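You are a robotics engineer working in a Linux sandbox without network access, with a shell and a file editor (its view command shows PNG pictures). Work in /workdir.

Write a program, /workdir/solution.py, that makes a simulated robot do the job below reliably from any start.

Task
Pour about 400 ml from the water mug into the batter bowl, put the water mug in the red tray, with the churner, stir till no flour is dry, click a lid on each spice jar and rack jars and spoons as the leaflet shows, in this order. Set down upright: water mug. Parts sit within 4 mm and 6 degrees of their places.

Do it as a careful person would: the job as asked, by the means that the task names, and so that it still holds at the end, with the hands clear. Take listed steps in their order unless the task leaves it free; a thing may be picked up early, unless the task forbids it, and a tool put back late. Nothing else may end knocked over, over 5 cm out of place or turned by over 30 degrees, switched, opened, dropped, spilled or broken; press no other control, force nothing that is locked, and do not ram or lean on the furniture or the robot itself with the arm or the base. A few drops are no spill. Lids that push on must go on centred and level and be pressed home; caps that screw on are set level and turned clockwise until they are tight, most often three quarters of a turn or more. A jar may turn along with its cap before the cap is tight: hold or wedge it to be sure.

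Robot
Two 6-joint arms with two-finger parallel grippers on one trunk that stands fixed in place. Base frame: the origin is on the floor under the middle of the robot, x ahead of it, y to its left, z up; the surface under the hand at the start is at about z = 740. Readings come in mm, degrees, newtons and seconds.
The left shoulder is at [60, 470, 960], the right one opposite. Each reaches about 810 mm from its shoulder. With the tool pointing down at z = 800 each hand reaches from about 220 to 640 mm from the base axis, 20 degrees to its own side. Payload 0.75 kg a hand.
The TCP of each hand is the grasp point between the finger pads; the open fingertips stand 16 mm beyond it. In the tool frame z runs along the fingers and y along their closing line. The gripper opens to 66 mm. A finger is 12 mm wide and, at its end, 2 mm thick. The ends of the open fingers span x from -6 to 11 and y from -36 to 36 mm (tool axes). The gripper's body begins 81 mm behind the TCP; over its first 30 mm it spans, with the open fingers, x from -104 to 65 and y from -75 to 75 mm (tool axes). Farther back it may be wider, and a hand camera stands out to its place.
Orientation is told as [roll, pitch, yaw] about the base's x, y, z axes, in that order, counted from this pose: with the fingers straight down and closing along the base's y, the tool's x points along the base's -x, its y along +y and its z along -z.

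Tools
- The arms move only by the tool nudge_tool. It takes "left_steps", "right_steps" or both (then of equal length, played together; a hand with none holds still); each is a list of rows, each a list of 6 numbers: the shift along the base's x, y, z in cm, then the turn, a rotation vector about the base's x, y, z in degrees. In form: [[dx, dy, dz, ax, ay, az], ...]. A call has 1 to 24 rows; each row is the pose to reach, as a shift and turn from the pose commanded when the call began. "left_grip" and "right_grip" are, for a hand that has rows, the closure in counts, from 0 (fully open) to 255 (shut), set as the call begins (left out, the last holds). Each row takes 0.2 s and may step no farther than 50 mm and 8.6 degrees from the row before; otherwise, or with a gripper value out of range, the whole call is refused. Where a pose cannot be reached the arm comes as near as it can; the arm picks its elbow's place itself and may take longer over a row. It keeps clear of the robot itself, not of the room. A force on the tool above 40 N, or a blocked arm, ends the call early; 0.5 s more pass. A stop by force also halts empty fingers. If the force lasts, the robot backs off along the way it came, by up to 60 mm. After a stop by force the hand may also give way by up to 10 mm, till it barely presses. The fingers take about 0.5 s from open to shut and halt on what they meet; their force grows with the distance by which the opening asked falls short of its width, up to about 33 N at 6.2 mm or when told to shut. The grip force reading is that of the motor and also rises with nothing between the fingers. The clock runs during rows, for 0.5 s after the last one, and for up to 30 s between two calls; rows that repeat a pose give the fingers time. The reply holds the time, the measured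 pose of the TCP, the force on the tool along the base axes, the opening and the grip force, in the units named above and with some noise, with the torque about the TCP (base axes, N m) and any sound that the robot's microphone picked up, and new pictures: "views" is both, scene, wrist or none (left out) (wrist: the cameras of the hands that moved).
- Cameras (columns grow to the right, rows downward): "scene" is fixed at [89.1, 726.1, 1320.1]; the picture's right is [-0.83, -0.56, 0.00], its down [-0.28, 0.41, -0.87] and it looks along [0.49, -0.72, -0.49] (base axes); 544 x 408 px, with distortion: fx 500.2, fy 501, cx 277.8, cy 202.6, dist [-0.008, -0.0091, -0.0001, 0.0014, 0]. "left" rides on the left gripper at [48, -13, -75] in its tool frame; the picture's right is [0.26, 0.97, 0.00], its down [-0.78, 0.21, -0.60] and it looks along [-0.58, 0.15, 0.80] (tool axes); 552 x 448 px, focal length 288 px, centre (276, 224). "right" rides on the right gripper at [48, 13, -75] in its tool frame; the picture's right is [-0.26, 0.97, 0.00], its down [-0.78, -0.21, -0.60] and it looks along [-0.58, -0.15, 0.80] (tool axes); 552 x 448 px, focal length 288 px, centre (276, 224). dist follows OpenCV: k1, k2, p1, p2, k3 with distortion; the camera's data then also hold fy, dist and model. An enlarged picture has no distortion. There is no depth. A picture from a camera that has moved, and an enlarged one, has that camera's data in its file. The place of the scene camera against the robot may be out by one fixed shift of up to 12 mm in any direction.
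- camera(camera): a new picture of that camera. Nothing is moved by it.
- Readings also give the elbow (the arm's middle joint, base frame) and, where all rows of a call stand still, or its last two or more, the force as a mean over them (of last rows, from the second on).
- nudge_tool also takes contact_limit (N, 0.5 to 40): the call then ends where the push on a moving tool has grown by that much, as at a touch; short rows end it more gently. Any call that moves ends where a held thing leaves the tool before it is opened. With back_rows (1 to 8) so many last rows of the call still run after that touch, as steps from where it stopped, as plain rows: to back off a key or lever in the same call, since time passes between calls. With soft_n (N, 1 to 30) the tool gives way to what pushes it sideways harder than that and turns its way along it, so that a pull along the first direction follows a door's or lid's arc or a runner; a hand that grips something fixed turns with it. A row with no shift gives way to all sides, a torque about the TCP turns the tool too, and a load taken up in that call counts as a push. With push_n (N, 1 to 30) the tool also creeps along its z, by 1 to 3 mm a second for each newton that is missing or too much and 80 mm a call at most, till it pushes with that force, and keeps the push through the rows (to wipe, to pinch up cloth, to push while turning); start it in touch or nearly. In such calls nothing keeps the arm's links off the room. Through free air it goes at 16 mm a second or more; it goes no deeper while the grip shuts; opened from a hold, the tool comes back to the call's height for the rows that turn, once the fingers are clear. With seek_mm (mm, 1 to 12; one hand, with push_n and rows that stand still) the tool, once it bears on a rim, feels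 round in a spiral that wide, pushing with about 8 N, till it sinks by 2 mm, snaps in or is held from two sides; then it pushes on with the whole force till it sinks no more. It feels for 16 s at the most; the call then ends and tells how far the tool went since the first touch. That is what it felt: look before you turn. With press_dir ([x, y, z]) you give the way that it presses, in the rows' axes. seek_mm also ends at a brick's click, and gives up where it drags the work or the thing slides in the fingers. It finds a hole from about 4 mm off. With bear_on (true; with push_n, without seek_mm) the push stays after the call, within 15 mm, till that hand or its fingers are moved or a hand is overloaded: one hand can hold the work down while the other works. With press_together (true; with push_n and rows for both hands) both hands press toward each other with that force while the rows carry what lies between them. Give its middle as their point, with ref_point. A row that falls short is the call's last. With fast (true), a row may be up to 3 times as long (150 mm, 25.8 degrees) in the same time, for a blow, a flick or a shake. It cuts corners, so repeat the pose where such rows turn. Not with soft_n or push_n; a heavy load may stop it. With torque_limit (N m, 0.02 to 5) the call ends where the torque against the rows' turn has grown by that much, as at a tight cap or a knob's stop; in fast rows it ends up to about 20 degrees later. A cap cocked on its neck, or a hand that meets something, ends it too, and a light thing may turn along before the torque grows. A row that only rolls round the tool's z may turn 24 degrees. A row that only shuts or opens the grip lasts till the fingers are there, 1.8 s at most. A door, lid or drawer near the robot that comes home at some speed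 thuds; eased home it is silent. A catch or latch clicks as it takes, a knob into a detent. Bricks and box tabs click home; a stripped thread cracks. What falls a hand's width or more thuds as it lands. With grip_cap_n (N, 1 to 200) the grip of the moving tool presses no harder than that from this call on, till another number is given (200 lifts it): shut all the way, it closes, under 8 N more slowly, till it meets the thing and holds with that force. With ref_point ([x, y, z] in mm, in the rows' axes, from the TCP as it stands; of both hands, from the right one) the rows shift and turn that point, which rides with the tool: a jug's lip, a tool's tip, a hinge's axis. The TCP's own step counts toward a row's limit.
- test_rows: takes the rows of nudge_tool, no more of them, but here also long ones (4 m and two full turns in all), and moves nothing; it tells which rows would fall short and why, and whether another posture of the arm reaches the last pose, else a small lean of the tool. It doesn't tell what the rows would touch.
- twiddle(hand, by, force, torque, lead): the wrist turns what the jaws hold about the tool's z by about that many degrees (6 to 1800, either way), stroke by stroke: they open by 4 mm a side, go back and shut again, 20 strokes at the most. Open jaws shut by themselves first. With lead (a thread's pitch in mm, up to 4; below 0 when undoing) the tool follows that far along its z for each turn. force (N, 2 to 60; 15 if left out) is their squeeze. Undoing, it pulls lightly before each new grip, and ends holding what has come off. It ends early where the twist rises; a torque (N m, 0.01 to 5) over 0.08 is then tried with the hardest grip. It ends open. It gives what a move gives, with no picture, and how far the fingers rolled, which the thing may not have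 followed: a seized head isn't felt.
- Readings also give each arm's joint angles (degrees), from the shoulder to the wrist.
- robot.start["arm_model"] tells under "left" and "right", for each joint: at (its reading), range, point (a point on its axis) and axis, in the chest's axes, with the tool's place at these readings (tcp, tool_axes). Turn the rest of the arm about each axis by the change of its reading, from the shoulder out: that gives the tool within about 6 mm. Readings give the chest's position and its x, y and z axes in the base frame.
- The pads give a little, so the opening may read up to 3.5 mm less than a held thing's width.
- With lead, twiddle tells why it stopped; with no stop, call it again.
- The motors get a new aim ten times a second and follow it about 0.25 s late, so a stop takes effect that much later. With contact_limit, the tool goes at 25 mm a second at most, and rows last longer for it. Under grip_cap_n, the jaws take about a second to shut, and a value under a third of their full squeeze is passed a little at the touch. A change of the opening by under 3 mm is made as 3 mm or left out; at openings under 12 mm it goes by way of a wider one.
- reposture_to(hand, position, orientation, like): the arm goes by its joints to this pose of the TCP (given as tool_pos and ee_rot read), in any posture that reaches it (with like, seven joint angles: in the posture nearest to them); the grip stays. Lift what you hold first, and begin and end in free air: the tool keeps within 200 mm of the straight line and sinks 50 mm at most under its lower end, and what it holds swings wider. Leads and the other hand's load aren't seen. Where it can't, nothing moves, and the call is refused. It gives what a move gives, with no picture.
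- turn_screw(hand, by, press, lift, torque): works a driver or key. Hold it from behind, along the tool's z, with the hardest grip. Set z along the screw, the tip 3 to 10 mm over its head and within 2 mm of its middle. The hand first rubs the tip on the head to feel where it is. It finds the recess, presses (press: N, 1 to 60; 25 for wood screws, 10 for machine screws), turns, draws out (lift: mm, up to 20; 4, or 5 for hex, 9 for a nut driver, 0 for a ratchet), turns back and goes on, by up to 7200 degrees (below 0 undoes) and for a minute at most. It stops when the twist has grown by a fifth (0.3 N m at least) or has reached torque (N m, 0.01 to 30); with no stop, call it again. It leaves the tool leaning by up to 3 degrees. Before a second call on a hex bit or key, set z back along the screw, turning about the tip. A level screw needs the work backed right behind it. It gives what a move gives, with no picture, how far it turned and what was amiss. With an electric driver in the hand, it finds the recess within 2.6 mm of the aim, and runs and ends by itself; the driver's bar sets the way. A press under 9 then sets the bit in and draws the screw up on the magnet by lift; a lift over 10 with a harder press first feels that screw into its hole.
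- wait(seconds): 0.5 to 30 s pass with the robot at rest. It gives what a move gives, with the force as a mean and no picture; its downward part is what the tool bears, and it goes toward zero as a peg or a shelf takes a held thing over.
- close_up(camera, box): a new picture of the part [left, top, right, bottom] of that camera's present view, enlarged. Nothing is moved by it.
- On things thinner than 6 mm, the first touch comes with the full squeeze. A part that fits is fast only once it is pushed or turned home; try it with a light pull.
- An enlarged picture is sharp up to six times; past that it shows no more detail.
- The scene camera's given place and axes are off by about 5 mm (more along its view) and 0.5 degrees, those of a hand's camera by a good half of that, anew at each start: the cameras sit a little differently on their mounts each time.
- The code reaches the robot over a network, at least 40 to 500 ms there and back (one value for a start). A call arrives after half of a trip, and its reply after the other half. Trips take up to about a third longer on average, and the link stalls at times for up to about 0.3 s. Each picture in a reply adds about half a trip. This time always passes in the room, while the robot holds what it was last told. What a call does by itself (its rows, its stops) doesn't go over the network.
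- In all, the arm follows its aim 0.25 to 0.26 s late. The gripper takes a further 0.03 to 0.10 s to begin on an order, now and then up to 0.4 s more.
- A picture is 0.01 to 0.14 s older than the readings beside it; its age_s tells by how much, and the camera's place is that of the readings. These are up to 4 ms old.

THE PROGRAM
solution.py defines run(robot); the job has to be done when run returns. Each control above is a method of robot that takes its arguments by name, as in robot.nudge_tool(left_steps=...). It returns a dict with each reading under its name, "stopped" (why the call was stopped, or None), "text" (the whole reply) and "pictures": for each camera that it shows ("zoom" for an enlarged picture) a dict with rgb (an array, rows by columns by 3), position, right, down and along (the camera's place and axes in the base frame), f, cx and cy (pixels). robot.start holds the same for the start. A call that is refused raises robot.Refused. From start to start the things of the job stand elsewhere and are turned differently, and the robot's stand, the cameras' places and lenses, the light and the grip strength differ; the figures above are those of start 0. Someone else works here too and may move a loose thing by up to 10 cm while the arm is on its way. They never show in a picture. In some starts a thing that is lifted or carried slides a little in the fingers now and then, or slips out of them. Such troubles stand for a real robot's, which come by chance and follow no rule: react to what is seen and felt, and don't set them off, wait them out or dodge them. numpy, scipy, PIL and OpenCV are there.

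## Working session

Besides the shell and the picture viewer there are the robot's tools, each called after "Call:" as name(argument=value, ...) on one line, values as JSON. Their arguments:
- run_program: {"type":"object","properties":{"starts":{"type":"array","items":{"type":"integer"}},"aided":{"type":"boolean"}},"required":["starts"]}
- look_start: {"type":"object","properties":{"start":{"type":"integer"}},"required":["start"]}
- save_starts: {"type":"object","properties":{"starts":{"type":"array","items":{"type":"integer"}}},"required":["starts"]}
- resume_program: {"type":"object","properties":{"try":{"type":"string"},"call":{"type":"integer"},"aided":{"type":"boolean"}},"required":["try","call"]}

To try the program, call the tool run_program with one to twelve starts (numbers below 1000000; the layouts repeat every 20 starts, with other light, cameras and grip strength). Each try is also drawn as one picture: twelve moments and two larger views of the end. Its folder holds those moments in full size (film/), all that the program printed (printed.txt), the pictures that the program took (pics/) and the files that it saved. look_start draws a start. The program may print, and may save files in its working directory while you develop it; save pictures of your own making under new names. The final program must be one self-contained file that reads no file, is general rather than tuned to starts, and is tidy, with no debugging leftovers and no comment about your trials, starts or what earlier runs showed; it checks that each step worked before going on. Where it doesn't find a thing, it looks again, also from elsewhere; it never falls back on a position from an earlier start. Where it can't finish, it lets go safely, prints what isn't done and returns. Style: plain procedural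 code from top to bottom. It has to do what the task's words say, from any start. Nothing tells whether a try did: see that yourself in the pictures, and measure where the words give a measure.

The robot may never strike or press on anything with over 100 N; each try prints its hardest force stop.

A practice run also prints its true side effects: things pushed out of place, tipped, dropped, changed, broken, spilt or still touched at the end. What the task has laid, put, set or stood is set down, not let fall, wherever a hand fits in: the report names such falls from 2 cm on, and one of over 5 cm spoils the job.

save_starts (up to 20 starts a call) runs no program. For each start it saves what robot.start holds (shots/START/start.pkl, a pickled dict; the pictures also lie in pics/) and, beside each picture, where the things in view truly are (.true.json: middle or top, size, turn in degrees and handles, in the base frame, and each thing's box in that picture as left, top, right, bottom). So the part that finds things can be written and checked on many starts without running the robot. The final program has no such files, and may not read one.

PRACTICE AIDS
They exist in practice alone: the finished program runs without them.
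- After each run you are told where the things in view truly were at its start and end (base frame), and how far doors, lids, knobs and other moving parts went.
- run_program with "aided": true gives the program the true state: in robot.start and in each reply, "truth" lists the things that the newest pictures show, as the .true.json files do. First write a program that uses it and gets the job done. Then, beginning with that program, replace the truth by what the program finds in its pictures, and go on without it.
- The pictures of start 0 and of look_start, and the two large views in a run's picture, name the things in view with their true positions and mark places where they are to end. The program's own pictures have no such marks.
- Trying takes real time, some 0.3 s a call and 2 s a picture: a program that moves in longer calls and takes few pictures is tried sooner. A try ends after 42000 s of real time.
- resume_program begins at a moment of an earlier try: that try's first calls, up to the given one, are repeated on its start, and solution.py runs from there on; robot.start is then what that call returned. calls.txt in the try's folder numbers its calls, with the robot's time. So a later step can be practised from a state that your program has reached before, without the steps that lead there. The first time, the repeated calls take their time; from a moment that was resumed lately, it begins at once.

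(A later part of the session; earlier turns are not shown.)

View /workdir/view/a.png

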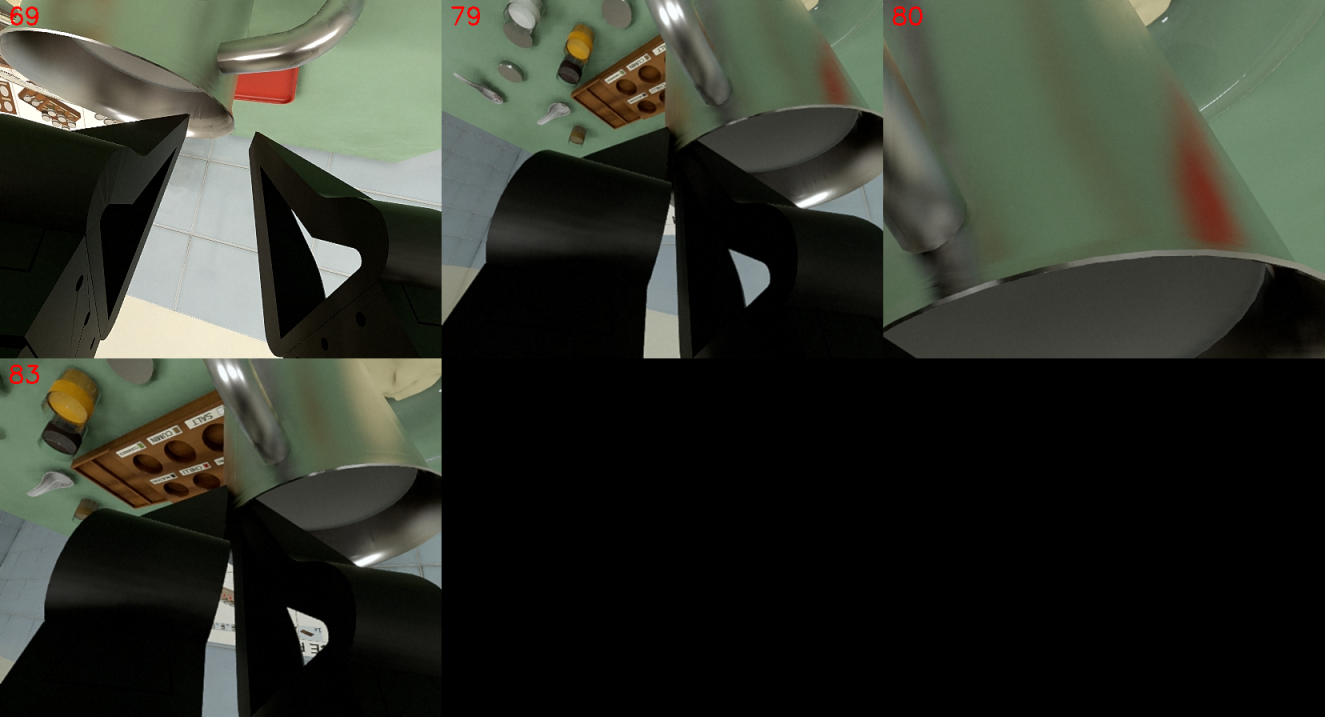

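```bash
cd /workdir; wc -l parts/*.py; ls runs | tail -20
```

```text
   75 parts/a_head.py
  241 parts/b_arm.py
  179 parts/c_view.py
  398 parts/d_things.py
   72 parts/dbg.py
  281 parts/e_plan.py
  308 parts/f_hands.py
  219 parts/g_batter.py
  159 parts/h_spices.py
   67 parts/i_run.py
 1999 total
008_start7
009_start1
009_start13
009_start2
009_start3
009_start4
009_start5
009_start8
009_start9
010_start0
010_start1
011_start1
012_start1
013_start1
014_start1
015_start1
016_start1
017_start1
018_start20
018_start21
```

```bash
cd /workdir; cat parts/a_head.py parts/b_arm.py
```

```text
"""Pour, stir, close the spice jars and fill the rack.

Lengths are in mm and angles in degrees, in the robot's base frame.
"""
from itertools import islice, product
from types import SimpleNamespace as Record

import cv2
import numpy as np
from scipy.spatial.transform import Rotation

TABLE = 740.0
UP = np.array([0.0, 0.0, 1.0])

state = Record()


class Trouble(Exception):
    """A step did not work out."""


# ---------------------------------------------------------------- geometry

def rot_z(angle):
    c, s = np.cos(np.radians(angle)), np.sin(np.radians(angle))
    return np.array([[c, -s, 0], [s, c, 0], [0, 0, 1]])


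def rot_y(angle):
    c, s = np.cos(np.radians(angle)), np.sin(np.radians(angle))
    return np.array([[c, 0, s], [0, 1, 0], [-s, 0, c]])


def turn(vector):
    return Rotation.from_rotvec(vector, degrees=True).as_matrix()


def turn_vector(matrix):
    return Rotation.from_matrix(matrix).as_rotvec(degrees=True)


def heading(vector):
    return np.degrees(np.arctan2(vector[1], vector[0]))


def direction(angle):
    return rot_z(angle)[:, 0]


def wrap(angle, period=360):
    return (angle + period / 2) % period - period / 2


def length(vector):
    return np.linalg.norm(vector, axis=-1)


def unit(vector):
    return vector / np.maximum(length(vector), 1e-9)[..., None]


def at(place, height):
    """The point this high above the table over a place."""
    return np.array([place[0], place[1], TABLE + height])


def apart(a, b):
    return float(np.hypot(a[0] - b[0], a[1] - b[1]))


def slopes(function, x, step):
    """A function's value and its Jacobian by finite differences."""
    value = function(x)
    return value, np.array([(function(x + d) - value) / step for d in np.eye(len(x)) * step]).T


# -------------------------------------------------------------- kinematics

SHOULDER = {'left': np.array([60.0, 470, 960]), 'right': np.array([60.0, -470, 960])}
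SIDE = {'left': -1, 'right': 1}
UPPER_ARM, ELBOW_BEND, FOREARM, HAND = 305.85, 11.227, 300.0, 199.8
JOINT_MIN = np.array([-170, -100, 19, -170, -100, -170])
JOINT_MAX = np.array([170, 67, 172, 170, 122, 170])
POINTING_DOWN = np.diag([-1.0, 1, -1])
FULL_GAP = 66.0


def tool_axes(azimuth, tilt=0, roll=0):
    """Tool axes: tilted from straight down toward the azimuth, then rolled about the fingers."""
    return rot_z(azimuth) @ rot_y(-tilt) @ POINTING_DOWN @ rot_z(roll)


def links(hand, q):
    """Elbow, wrist and tool axes of the nominal arm."""
    waist = rot_z(SIDE[hand] * q[0])
    elbow = SHOULDER[hand] + waist @ rot_y(q[1] + ELBOW_BEND)[:, 2] * UPPER_ARM
    forearm = waist @ rot_y(q[1] + q[2])
    axes = forearm @ rot_z(SIDE[hand] * q[3]) @ rot_y(q[4]) @ rot_z(SIDE[hand] * q[5])
    return elbow, elbow + forearm[:, 2] * FOREARM, axes


def nominal_pose(hand, q):
    _, wrist, axes = links(hand, q)
    return wrist + axes[:, 2] * HAND, axes


def nominal_joints(hand, point, axes, near):
    """Elbow-up joint angles for a pose, with the wrist nearest to `near`."""
    side = SIDE[hand]
    wrist = point - axes[:, 2] * HAND - SHOULDER[hand]
    bend = np.arccos(np.clip((wrist @ wrist - UPPER_ARM ** 2 - FOREARM ** 2) / (2 * UPPER_ARM * FOREARM), -1, 1))
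    lift = np.degrees(np.arctan2(np.hypot(wrist[0], wrist[1]), wrist[2])
                      - np.arctan2(FOREARM * np.sin(bend), UPPER_ARM + FOREARM * np.cos(bend)))
    bend = np.degrees(bend)
    m = (rot_z(heading(wrist)) @ rot_y(lift + bend)).T @ axes
    choices = [np.array([side * heading(wrist), lift - ELBOW_BEND, bend + ELBOW_BEND,
                         side * heading(s * m[:, 2]), s * np.degrees(np.arccos(np.clip(m[2, 2], -1, 1))),
                         side * heading([-s * m[2, 0], s * m[2, 1]])]) for s in (1, -1)]
    return min(choices, key=lambda q: abs(q[3] - near[3]))


def tool_pose(hand, q=None, errors=None):
    """Where the tool truly is. The errors: joint offsets, shift and tilt of the arm's base."""
    arm = state.arms[hand]
    errors = arm.errors if errors is None else errors
    point, axes = nominal_pose(hand, (arm.q if q is None else q) + errors[:6])
    tilt = turn([errors[9], errors[10], 0])
    return SHOULDER[hand] + errors[6:9] + tilt @ (point - SHOULDER[hand]), tilt @ axes


def joints_for(hand, point, axes, near=np.zeros(6)):
    """The joint readings at which the tool truly has this pose."""
    errors = state.arms[hand].errors
    back = turn([errors[9], errors[10], 0]).T
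    point = SHOULDER[hand] + back @ (point - SHOULDER[hand] - errors[6:9])
    return nominal_joints(hand, point, back @ axes, near) - errors[:6]


def within_limits(q):
    return bool(np.all(q > JOINT_MIN) and np.all(q < JOINT_MAX))


def azimuth_to(hand, place):
    return heading(np.asarray(place)[:2] - SHOULDER[hand][:2])


# ------------------------------------------------------------------ motion

JOINT_PLAY = np.array([0.15, 0.8, 0.35, 0.17, 0.3, 0.17])
JOINT_STIFFNESS = np.array([2.0, 5.5, 5.5, 1.5, 1.9, 1.0])  # N m per degree
JOINT_STILL = np.array([0.03, 0.08, 0.05, 0.07, 0.07, 0.2])


def sag(hand, q):
    """How far the shoulder and elbow give under the arm's own weight."""
    elbow, wrist, axes = links(hand, q)
    e, w, t = [(p - SHOULDER[hand]) @ direction(SIDE[hand] * q[0]) / 1000
               for p in (elbow, wrist, wrist + 90 * axes[:, 2])]
    beyond_elbow = 7.8 * 0.55 * (w - e) + 7.4 * (t - e)
    return np.array([0, 0.15 * (beyond_elbow + (7.8 * 1.7 + 7.4) * e), 0.06 * beyond_elbow, 0, 0, 0])


def read_pose(reply, hand):
    axes = Rotation.from_euler('xyz', reply[hand + '_ee_rot'], degrees=True).as_matrix() @ POINTING_DOWN
    return np.array(reply[hand + '_tool_pos'], float), axes


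def take_readings(reply):
    state.snaps += 'snap' in reply['text'].partition('heard')[2]
    for hand, arm in state.arms.items():
        arm.q = np.array(reply[hand + '_joint angles'], float)[[0, 1, 3, 4, 5, 6]]
        finer = nominal_joints(hand, *read_pose(reply, hand), arm.q)
        arm.q = np.where(abs(finer - arm.q) < 0.12, (finer + arm.q) / 2, arm.q)
        arm.gap = float(reply[hand + '_finger_gap'])
    return reply


def in_steps(poses):
    """The poses after the first, with more put in wherever a step is too long for one row."""
    steps = []
    for (point, axes), (next_point, next_axes) in zip(poses, poses[1:]):
        spin = turn_vector(next_axes @ axes.T)
        count = int(max(length(next_point - point) / 47, length(spin) / 8.2)) + 1
        steps += [(point + t * (next_point - point), turn(t * spin) @ axes) for t in np.arange(1, count + 1) / count]
    return steps


def command(hand, aims, gap=None, **options):
    """Send joint aims as rows, and the opening of the fingers with them."""
    arm = state.arms[hand]
    poses = in_steps([arm.aim] + [nominal_pose(hand, q) for q in aims])
    if gap is not None:
        options[hand + '_grip'] = int(round(255 * (1 - np.clip(gap / FULL_GAP, 0, 1))))
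    for first in range(0, len(poses), 24):
        (point, axes), part = arm.aim, poses[first:first + 24]
        options[hand + '_steps'] = [np.r_[(p - point) / 10, turn_vector(r @ axes.T)].tolist() for p, r in part]
        try:
            reply = take_readings(state.robot.nudge_tool(**options))
        except state.robot.Refused as refusal:
            raise Trouble('a move of the %s arm was refused: %s' % (hand, refusal))
        arm.aim = read_pose(reply, hand) if reply['stopped'] else part[-1]
        arm.aim_q = nominal_joints(hand, *arm.aim, arm.q)
        if reply['stopped']:
            break
    return reply


def follow(hand, path, in_touch=False):
    """Run through joint readings, leading each joint by the lag it shows in its direction of travel."""
    arm = state.arms[hand]
    for first in range(0, len(path), 23):
        start = anchor = arm.q
        aim, sense, aims = arm.aim_q, np.zeros(6), []
        for q in path[first:first + 23]:
            moves = abs(q - anchor) > JOINT_STILL
            sense = np.where(moves, np.sign(q - anchor), sense)
            anchor = np.where(moves, q, anchor)
            lead = np.where(sense > 0, arm.lag[1], arm.lag[0]) - sag(hand, q)
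            aim = np.where(sense != 0, q + lead, aim)
            aims.append(aim)
        reply = command(hand, aims + [aim])
        if reply['stopped']:
            raise Trouble('the %s arm was stopped: %s' % (hand, reply['stopped']))
        if not in_touch:
            miss = np.clip(q - arm.q, -0.8, 0.8) * (sense != 0)
            weight = np.where(abs(q - start) > 1, 0.5, 0.7)
            arm.lag += weight * miss * np.array([np.where(sense < 0, 1, 0.4), np.where(sense > 0, 1, 0.4)])
            arm.lag[1] = np.maximum(arm.lag[1], arm.lag[0] + JOINT_PLAY * 0.6)


def eased(count):
    t = np.arange(1, count + 1) / count
    return t * t * (3 - 2 * t)


def row_count(hand, path, speed):
    poses = [nominal_pose(hand, q) for q in path]
    way = sum(max(length(b[0] - a[0]) / 24, length(turn_vector(b[1] @ a[1].T)) / 4.2)
              for a, b in zip(poses, poses[1:]))
    return int(np.ceil(way / speed)) + 1


def swing(hand, goal, speed=1.0):
    """Move evenly in joint space."""
    start = state.arms[hand].q
    count = row_count(hand, np.linspace(start, goal, 7), speed)
    follow(hand, [start + t * (goal - start) for t in eased(count)])


def joint_path(hand, poses, near):
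    """Joint readings for a run of tool poses, each next to the one before."""
    path = [near]
    for point, axes in poses:
        path.append(joints_for(hand, point, axes, path[-1]))
    return path[1:]


def straight_path(hand, point, axes, shares):
    start, start_axes = tool_pose(hand)
    spin = turn_vector(axes @ start_axes.T)
    return joint_path(hand, [(start + t * (point - start), turn(t * spin) @ start_axes) for t in shares], state.arms[hand].q)


def slide(hand, point, axes, speed=1.0, in_touch=False):
    """Move the tool along a straight line."""
    count = row_count(hand, straight_path(hand, point, axes, np.linspace(0, 1, 4)), speed)
    follow(hand, straight_path(hand, point, axes, eased(count)), in_touch)


def step_to(hand, point, axes, in_touch=False):
    follow(hand, [joints_for(hand, point, axes, state.arms[hand].q)], in_touch)


def settle(hand, point, axes, across, height, offset=np.zeros(3)):
    """Correct until a point of the tool, given by its offset, is where this pose puts it."""
    for _ in range(6):
        now, now_axes = tool_pose(hand)
        miss = now + now_axes @ offset - point - axes @ offset
        if length(miss[:2]) < across and abs(miss[2]) < height:
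            return
        step_to(hand, point, axes)


def set_gap(hand, gap):
    """Work the fingers, the arm at rest. Gives the opening they come to."""
    arm = state.arms[hand]
    command(hand, [arm.aim_q] * 4, gap=gap)
    return arm.gap


def bear_down(hand, force, rest):
    """Push straight down at the TCP, by aiming each joint beyond the aim `rest` that it had at the touch."""
    arm = state.arms[hand]
    levers = slopes(lambda q: nominal_pose(hand, q)[0], arm.q, 0.01)[1]
    goal = rest + np.degrees(levers.T @ (-force * UP)) / 1000 / JOINT_STIFFNESS
    command(hand, [arm.aim_q + t * (goal - arm.aim_q) for t in (0.3, 0.6, 0.85, 1, 1, 1)])


def start_arms(robot):
    state.robot, state.snaps = robot, 0
    state.arms = {hand: Record(errors=np.zeros(17), lag=np.array([-JOINT_PLAY, JOINT_PLAY]), load=None,
                               table_colour=np.array([-0.19, -0.13, 5.0])) for hand in SIDE}
    take_readings(robot.start)
    for hand, arm in state.arms.items():
        point, axes = read_pose(robot.start, hand)
        arm.lens = robot.start['pictures'][hand]
        arm.mount = (axes.T @ (arm.lens['position'] - point), axes.T @ camera_axes(arm.lens))
        arm.aim = (point + 10 * UP, POINTING_DOWN)
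        arm.aim_q = nominal_joints(hand, *arm.aim, arm.q)
        take_readings(robot.reposture_to(hand=hand, position=arm.aim[0].tolist(), orientation=[0, 0, 0]))


def camera_axes(picture):
    u, _, v = np.linalg.svd(np.c_[picture['right'], picture['down'], picture['along']])
    return u @ v
```

```bash
cd /workdir; cat parts/c_view.py parts/d_things.py | head -330
```

```text
# ---------------------------------------------------------------- pictures

# Colours as log(R/G), log(B/G) and log(G), each less the table's, then the spread in brightness.
COLOURS = {
    'turmeric': (0.47, -1.13, -0.1, 0.5), 'chilli': (1.1, -0.13, -0.93, 0.5), 'mustard': (0.35, 0.05, -1.1, 0.45),
    'salt': (0.17, 0.15, 0.28, 0.2), 'cumin': (0.37, -0.23, -0.48, 0.35), 'coriander': (0.07, -0.45, -0.27, 0.4),
    'steel': (0.19, 0.11, -0.1, 0.7), 'china': (0.19, 0.16, 0.0, 0.5), 'teak': (0.59, -0.45, -0.75, 0.7),
    'mug': (0.19, 0.10, -0.8, 0.5), 'flour': (0.22, -0.04, 0.22, 0.3), 'wood': (0.54, -0.31, -0.45, 0.6),
    'red': (1.28, -0.17, -1.1, 0.5), 'table': (0.0, 0.0, -0.1, 0.9),
}
GLINT = (0.19, 0.12, 0.3)
SPICES = ('turmeric', 'chilli', 'mustard', 'salt', 'cumin', 'coriander')
SEARCH_AREA = np.array([[180.0, -740.0], [850.0, 620.0]])
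FINGER = np.array([[x, y, z] for z, half, inner, outer in ((16, 6, 0, 2), (-25, 13, 0, 18), (-62, 24, 1, 32))
                   for x in (-half, half) for y in (inner, outer)], float)


def camera_pose(view, errors=None):
    """Place and axes of a hand camera, its mounting error included."""
    arm = state.arms[view.hand]
    errors = arm.errors if errors is None else errors
    point, axes = tool_pose(view.hand, view.q, errors)
    return point + axes @ (arm.mount[0] + errors[11:14]), axes @ arm.mount[1] @ turn(errors[14:17])


def project(view, points):
    seen = (points - view.place) @ view.axes
    return seen[..., :2] / np.maximum(seen[..., 2:], 1) * view.f + view.centre


def back_project(view, pixels, height):
    rays = np.c_[(pixels - view.centre) / view.f, np.ones(len(pixels))] @ view.axes.T
    return view.place + rays * ((TABLE + height - view.place[2]) / np.minimum(rays[:, 2], -0.05))[:, None]


def sample(image, pixels):
    grid = np.clip(pixels - 0.5, -10, 5000).astype(np.float32).reshape(len(pixels), -1, 2)
    values = cv2.remap(image, grid, None, cv2.INTER_LINEAR, borderMode=cv2.BORDER_CONSTANT)
    return values.reshape(pixels.shape[:-1] + image.shape[2:])


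def hide(view, points, margin):
    """Leave the outline of these points out of a view's usable part."""
    hull = cv2.convexHull(np.clip(project(view, points), -5000, 5000).astype(np.int32))
    cv2.fillConvexPoly(view.free, hull, 0)
    cv2.polylines(view.free, [hull], True, 0, 2 * margin)


def finger_points(gap, side):
    return (FINGER + [0, gap / 2, 0]) * [1, side, 1]


def blank_view(hand, q, lens):
    """A hand camera's view without its picture; `free` marks the pixels that fingers and load leave."""
    arm = state.arms[hand]
    view = Record(hand=hand, q=q, f=lens['f'], centre=np.array([lens['cx'], lens['cy']]), sightings=[])
    view.place, view.axes = camera_pose(view)
    view.free = np.pad(np.ones(np.array(lens['rgb'].shape[:2]) - 6, np.float32), 3)
    point, axes = tool_pose(hand, q)
    for side in (-1, 1):
        hide(view, point + finger_points(arm.gap, side) @ axes.T, 10)
    view.past_fingers = view.free.copy()
    if arm.load:
        hide(view, point + to_world(arm.grasp, bulk_points(arm.load)) @ axes.T, 8)
    return view


def shows(view, points):
    return (sample(view.free, project(view, points)) > 0.99) & ((points - view.place) @ view.axes[:, 2] > 30)


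def make_view(hand, picture):
    arm = state.arms[hand]
    axes = camera_axes(picture) @ arm.mount[1].T
    view = blank_view(hand, nominal_joints(hand, picture['position'] - axes @ arm.mount[0], axes, arm.q), picture)
    view.rgb = cv2.GaussianBlur(picture['rgb'].astype(np.float32), (0, 0), 0.6)
    logs = np.log(view.rgb + 4)
    view.colour = np.dstack([logs[..., 0] - logs[..., 1], logs[..., 2] - logs[..., 1], logs[..., 1]])
    spots = project(view, table_grid(8))
    seen = sample(view.colour, spots)[sample(view.free, spots) > 0.99]
    green = seen[(seen[:, 0] < -0.07) & (seen[:, 1] < -0.04) & (seen[:, 1] > -0.45) & (seen[:, 2] > 3.9)]
    if len(green) > 40:
        arm.table_colour = np.median(green, axis=0)
    view.colour -= arm.table_colour
    view.colour[view.rgb.min(2) > 225] = GLINT
    return view


def table_grid(step):
    return np.stack(np.meshgrid(*[np.arange(a, b, step) for a, b in SEARCH_AREA.T], [TABLE], indexing='ij'), -1)[:, :, 0]


def likeness(colours, name):
    """How well colours match a named one, from 0 to 1."""
    a, b, brightness, spread = COLOURS[name]
    tolerance = 0.06 + 0.25 * np.hypot(a, b)
    return np.exp(-((colours[..., 0] - a) ** 2 + (colours[..., 1] - b) ** 2) / tolerance ** 2
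                  - ((colours[..., 2] - brightness) / spread) ** 2 / 2).astype(np.float32)


# ------------------------------------------------------------- calibration

# Joint offsets, base shift, base tilt, camera shift and camera turn.
ERROR_SPREAD = np.array([0.7, 0.7, 0.7, 2, 2, 3, 6, 6, 6, 0.3, 0.3, 2, 2, 2, 0.3, 0.3, 0.3])


def camera_slopes(view):
    """How the camera shifts and turns (radians) with each of its arm's errors."""
    def change(errors):
        place, axes = camera_pose(view, errors)
        spin = axes @ view.axes.T
        return np.r_[place, spin[2, 1], spin[0, 2], spin[1, 0]]
    return slopes(change, state.arms[view.hand].errors, 0.01)[1]


def round_blobs(view):
    """The free-standing jar-sized patches of a view: middle pixel, height and colour number."""
    mask = ((view.colour[..., 0] > 0.1) | (view.colour[..., 1] < -0.3)) * view.free
    mask = cv2.morphologyEx(mask.astype(np.uint8), cv2.MORPH_OPEN, np.ones((3, 3)))
    blobs = []
    for contour in cv2.findContours(mask, cv2.RETR_EXTERNAL, cv2.CHAIN_APPROX_NONE)[0]:
        pixels = contour[:, 0] + 0.5
        if cv2.contourArea(contour) < max(120, 0.85 * cv2.contourArea(cv2.convexHull(contour))) \
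                or sample(view.free, pixels + 2 * unit(pixels - pixels.mean(0))).min() < 0.5:
            continue
        colour = np.median(sample(view.colour, 0.6 * pixels + 0.4 * pixels.mean(0)), axis=0)
        name = max(SPICES + ('steel',), key=lambda name: likeness(colour, name))
        pale = name in ('salt', 'steel')
        height = 14.5 if pale else 25.0
        middle, sides, _ = cv2.minAreaRect(back_project(view, pixels, height)[:, :2].astype(np.float32))
        if np.all((middle > SEARCH_AREA[0]) & (middle < SEARCH_AREA[1])) and 38 < min(sides) < 60 \
                and max(sides) < (min(sides) + 6 if pale else 105) and unit(view.place - at(middle, height))[2] > 0.55:
            blobs.append(np.r_[project(view, at(middle, height)), height, 6 if pale else SPICES.index(name)])
    return np.array(blobs).reshape(-1, 4)


def calibrate_roughly(views):
    """Fit both arms' errors so that the blobs of all views fall on each other."""
    found = [(view, blobs) for view, blobs in ((view, round_blobs(view)) for view in views) if len(blobs)]
    if len(found) < 6:
        raise Trouble('too little was seen to calibrate the cameras')
    colour = np.concatenate([blobs[:, 3] for _, blobs in found])
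    first, second = np.where(np.triu(colour[:, None] == colour, 1))
    prior = np.tile(ERROR_SPREAD, 2) ** -2
    for width in (45, 35, 28, 22, 17, 13, 10, 8, 6, 5, 4, 4):
        places, shifts = [], []
        for view, blobs in found:
            points = back_project(view, blobs[:, :2], blobs[:, 2])
            rays, twist = (points - view.place)[:, :, None], camera_slopes(view)
            moves = twist[:3] + np.cross(twist[3:], rays, axisa=0, axisb=1, axisc=1)
            shift = np.zeros((len(points), 2, 34))
            shift[:, :, error_slice(view.hand)] = (moves - rays * moves[:, 2:] / rays[:, 2:])[:, :2]
            places.append(points[:, :2])
            shifts.append(shift)
        places, shifts = np.concatenate(places), np.concatenate(shifts)
        gaps = places[first] - places[second]
        misfit = (length(gaps) / width) ** 2
        weight = np.where(colour[first] < 6, 1 / (1 + misfit) ** 2, np.exp(-misfit)) / (2 * width + 10)
        rows = (shifts[first] - shifts[second]).reshape(-1, 34)
        weighted = rows.T * np.repeat(weight, 2)
        pull = weighted @ gaps.ravel() + prior * all_errors()
        adjust_errors(-np.linalg.solve(weighted @ rows + np.diag(prior), pull), views)


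def error_slice(hand):
    return slice(0, 17) if hand == 'left' else slice(17, 34)


def all_errors():
    return np.r_[state.arms['left'].errors, state.arms['right'].errors]


def adjust_errors(step, views):
    for hand, arm in state.arms.items():
        arm.errors = arm.errors + step[error_slice(hand)]
    for view in views:
        view.place, view.axes = camera_pose(view)


# ------------------------------------------------------------------ things
# A thing's frame has its origin under its middle. Its x runs along a handle or
# a shaft; the rack's x runs toward the spoon slots and its y toward the back.

LID_RADIUS, LID_HEIGHT = 23.95, 14.5
JAR_RADIUS, JAR_HEIGHT = 21.0, 58.0
SPICE_RADIUS, SPICE_HEIGHT = 19.0, 42.7
CAPPED_HEIGHT = 61.0
MUG_RIM, MUG_HEIGHT, MUG_HANDLE = 42.0, 129.0, 76.5
BOWL_RIM, BOWL_HEIGHT = 92.0, 81.0
RACK_TOP, RACK_FLOOR = 28.0, 10.0
TRAY_FLOOR = 5.0
SHAFT_HEIGHT = 15.5
HOLES = {name: np.array([-119.0 + 64 * (n % 3), 40.0 - 68 * (n // 3)]) for n, name in enumerate(SPICES)}
LABEL = np.array([26.4, 6.1, 0])
SLOTS = (np.array([74.5, 0.0]), np.array([128.0, 0.0]))
CHURNER_ENDS = {-1: ((-114, 9), (-104, 15.5)), 1: ((114, 13), (111, 15.5))}  # rings: x and radius
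SPOON_RIM = np.array([[-59, 0, 13.5], [-56, 11, 14.3], [-46.5, 19, 14.3], [-35, 22.5, 14.3], [-24, 23, 14.2], [-12, 20, 15.5],
                      [-2, 14, 18], [10, 10.7, 22.5], [25, 8.8, 26.7], [40, 7.7, 30], [54, 6.7, 33.3], [60, 0, 34]])

# Patches that make up the look of each kind from above: weight, colour (None: the thing's own),
# height, a core box (x from, x to, half width) and the range of distances from that box.
PATCHES = {
    'rack': [(1, 'teak', 25, -155, 155, 68, 0, 1), (-1, 'teak', 25, -159, 159, 72, 6, 18)],
    'tray': [(1, 'red', 3, -30, 30, 30, 0, 20), (-1, 'red', 3, -30, 30, 30, 28, 38)],
    'bowl': [(0.6, 'flour', 14, 0, 0, 0, 0, 42), (-0.3, 'flour', 14, 0, 0, 0, 60, 75),
             (-0.8, 'table', 80, 0, 0, 0, 87, 92), (0.8, 'table', 80, 0, 0, 0, 95, 100)],
    'mug': [(1, 'mug', 128, 0, 0, 0, 0, 37), (-1, 'mug', 128, 0, 0, 0, 46, 54),
            (-0.3, 'table', 117, 50, 74, 0, 0, 4), (0.3, 'table', 117, 60, 74, 0, 10, 14)],
    'churner': [(0.8, 'wood', 15, -80, 80, 0, 0, 6), (-0.8, 'wood', 15, -100, 100, 0, 20, 26)]
    + [patch for x in (-99, 99) for patch in ((-0.3, 'table', 15, x, x, 0, 0, 14), (0.3, 'table', 15, x, x, 0, 19, 24))],
    'jar': [(1, None, 34, 0, 0, 0, 0, 17), (-1, None, 34, 0, 0, 0, 33, 41)],
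    'spoon': [(0.5, 'china', 12, -30, -25, 0, 0, 19), (0.5, 'china', 26, 12, 50, 0, 0, 5),
              (-0.5, 'china', 12, -34, -25, 0, 27, 33), (-0.5, 'china', 26, 20, 52, 0, 13, 19)],
}
for kind, top in (('lid', LID_HEIGHT), ('capped', CAPPED_HEIGHT)):
    PATCHES[kind] = [(1, 'steel', top, 0, 0, 0, 0, 21), (-1, 'steel', top, 0, 0, 0, 27, 33),
                     (-0.2, 'table', top, 0, 0, 0, 0, 21), (0.2, 'table', top, 0, 0, 0, 27, 33)]
SEARCH_TURNS = {'rack': np.arange(-120, -59, 2), 'tray': np.arange(0, 90, 6), 'mug': np.arange(0, 360, 4),
                'churner': np.arange(0, 180, 2), 'spoon': np.arange(0, 360, 5)}
# Room that each kind takes up: core box (x from, x to, y from, y to), margin round it, height.
BULK = {
    'rack': [(-159, 47, -72, 72, 0, RACK_TOP), (47, 159, -72, 72, 0, 20)],
    'tray': [(-42, 42, -42, 42, 12, 8)], 'bowl': [(0, 0, 0, 0, BOWL_RIM, BOWL_HEIGHT)],
    'mug': [(0, 0, 0, 0, MUG_RIM, MUG_HEIGHT), (0, MUG_HANDLE, 0, 0, 6, 123)],
    'churner': [(-105, 105, 0, 0, 9, 25), (-99, -99, 0, 0, 16, 31), (92, 99, 0, 0, 16, 31)],
    'jar': [(0, 0, 0, 0, JAR_RADIUS, JAR_HEIGHT)], 'capped': [(0, 0, 0, 0, LID_RADIUS, CAPPED_HEIGHT)],
    'lid': [(0, 0, 0, 0, LID_RADIUS, LID_HEIGHT)],
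    'spoon': [(-36, -24, 0, 0, 23, 18), (0, 52, 0, 0, 8, 36)],
}
EDGE_NOISE = {'lid': 0.3, 'capped': 0.4, 'rack': 0.4, 'mug': 0.6, 'jar': 0.7, 'spoon': 0.9, 'tray': 1.2, 'churner': 1.2}
# Blur moves all edges of a thing out or in together, so that part of a misfit counts little.
BLUR_SHARE = 0.8
CELL = 2.5


def to_world(thing, points):
    return thing.origin + np.asarray(points, float) @ thing.axes.T


def to_local(thing, points):
    return (points - thing.origin) @ thing.axes


def yaw_of(thing):
    return heading(thing.axes[:, 0])


def things_of(kind):
    return [thing for thing in state.things if thing.kind == kind]


def the(name):
    return next(thing for thing in state.things if thing.name == name)


def known_things(*but):
    return [thing for thing in state.things if thing.status == 'known' and not any(thing is other for other in but)]


def posed(thing, origin, axes):
    """A stand-in for a thing in another pose."""
    return Record(**{**vars(thing), 'origin': origin, 'axes': axes})


def bulk_points(thing):
    """Points on the foot and the top of a thing, in its frame."""
    around = np.array([direction(angle) for angle in range(0, 360, 45)])
    return np.concatenate([np.array([x, y, z]) + margin * around for x0, x1, y0, y1, margin, top in BULK[thing.kind]
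                           for x in np.linspace(x0, x1, 1 + int((x1 - x0) / 30 + 0.9))
                           for y in np.linspace(y0, y1, 1 + int((y1 - y0) / 30 + 0.9)) for z in (0, top)])


def box_distance(x, y, x0, x1, y0, y1):
    return np.hypot(x - np.clip(x, x0, x1), y - np.clip(y, y0, y1))


def side_distance(thing, points):
    """Distance of points from a thing as seen from above."""
    local = to_local(thing, points)
    return np.min([box_distance(local[..., 0], local[..., 1], *part[:4]) - part[4] for part in BULK[thing.kind]], 0)


def plan_view(views, colour, height):
    """How much each table cell looks like a colour at this height, over all views."""
    grid = table_grid(CELL) + height * UP
    total, seen = np.zeros(grid.shape[:2]), np.zeros(grid.shape[:2])
    for view in views:
        pixels, rays = project(view, grid), view.place - grid
        weight = sample(view.free, pixels) * np.clip(2.5 * unit(rays)[..., 2] - 1, 0, 1)
        total += weight * sample(likeness(view.colour, colour), pixels)
        seen += weight
    return total / (seen + 0.1)


def search(thing, views, ruled_out):
    """The best match for a thing on the table, outside the known ones: score, place and yaw."""
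    grid = table_grid(CELL)
    room = np.ones(grid.shape[:2], bool)
    for place in ruled_out:
        room &= length(grid - at(place, 0)) > 30
    for other in known_things():
        if other.kind == 'rack':
            local = to_local(state.leaflet or other, grid)
            room &= (local[..., 1] < 72) | (abs(local[..., 0]) > 165)
        if other is not thing.support and other.support is not thing:
            room &= side_distance(other, grid) > 8
    patches = PATCHES[thing.kind]
    maps = {key: plan_view(views, key[0] or thing.name, key[1]) for key in {patch[1:3] for patch in patches}}
    reach = max(max(-patch[3], patch[4]) + patch[5] + patch[7] for patch in patches)
    x, y = np.mgrid[-reach // CELL:1 - -reach // CELL, -reach // CELL:1 - -reach // CELL] * CELL
    best = (-9, None, 0)
    for yaw in SEARCH_TURNS.get(thing.kind, [0]):
        u, v, _ = np.tensordot(rot_z(-yaw), [x, y, 0 * x], 1)
        kernels = dict.fromkeys(maps, 0)
        for weight, colour, height, x0, x1, half, inner, outer in patches:
            gap = box_distance(u, v, x0, x1, -half, half)
            patch = (gap >= inner) & (gap <= outer)
            kernels[colour, height] = kernels[colour, height] + weight * patch / patch.sum()
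        score = room * sum(cv2.filter2D(maps[key], -1, kernels[key], borderType=cv2.BORDER_CONSTANT) for key in maps)
        cell = np.unravel_index(score.argmax(), score.shape)
        if score[cell] > best[0]:
            best = (score[cell], grid[cell], yaw)
    return best


# ---------------------------------------------------------------- outlines
# An outline is a list of pieces: colour inside, points, their tangents and outward directions.

def arc(colour, radius, height, angles, centre=(0, 0)):
```

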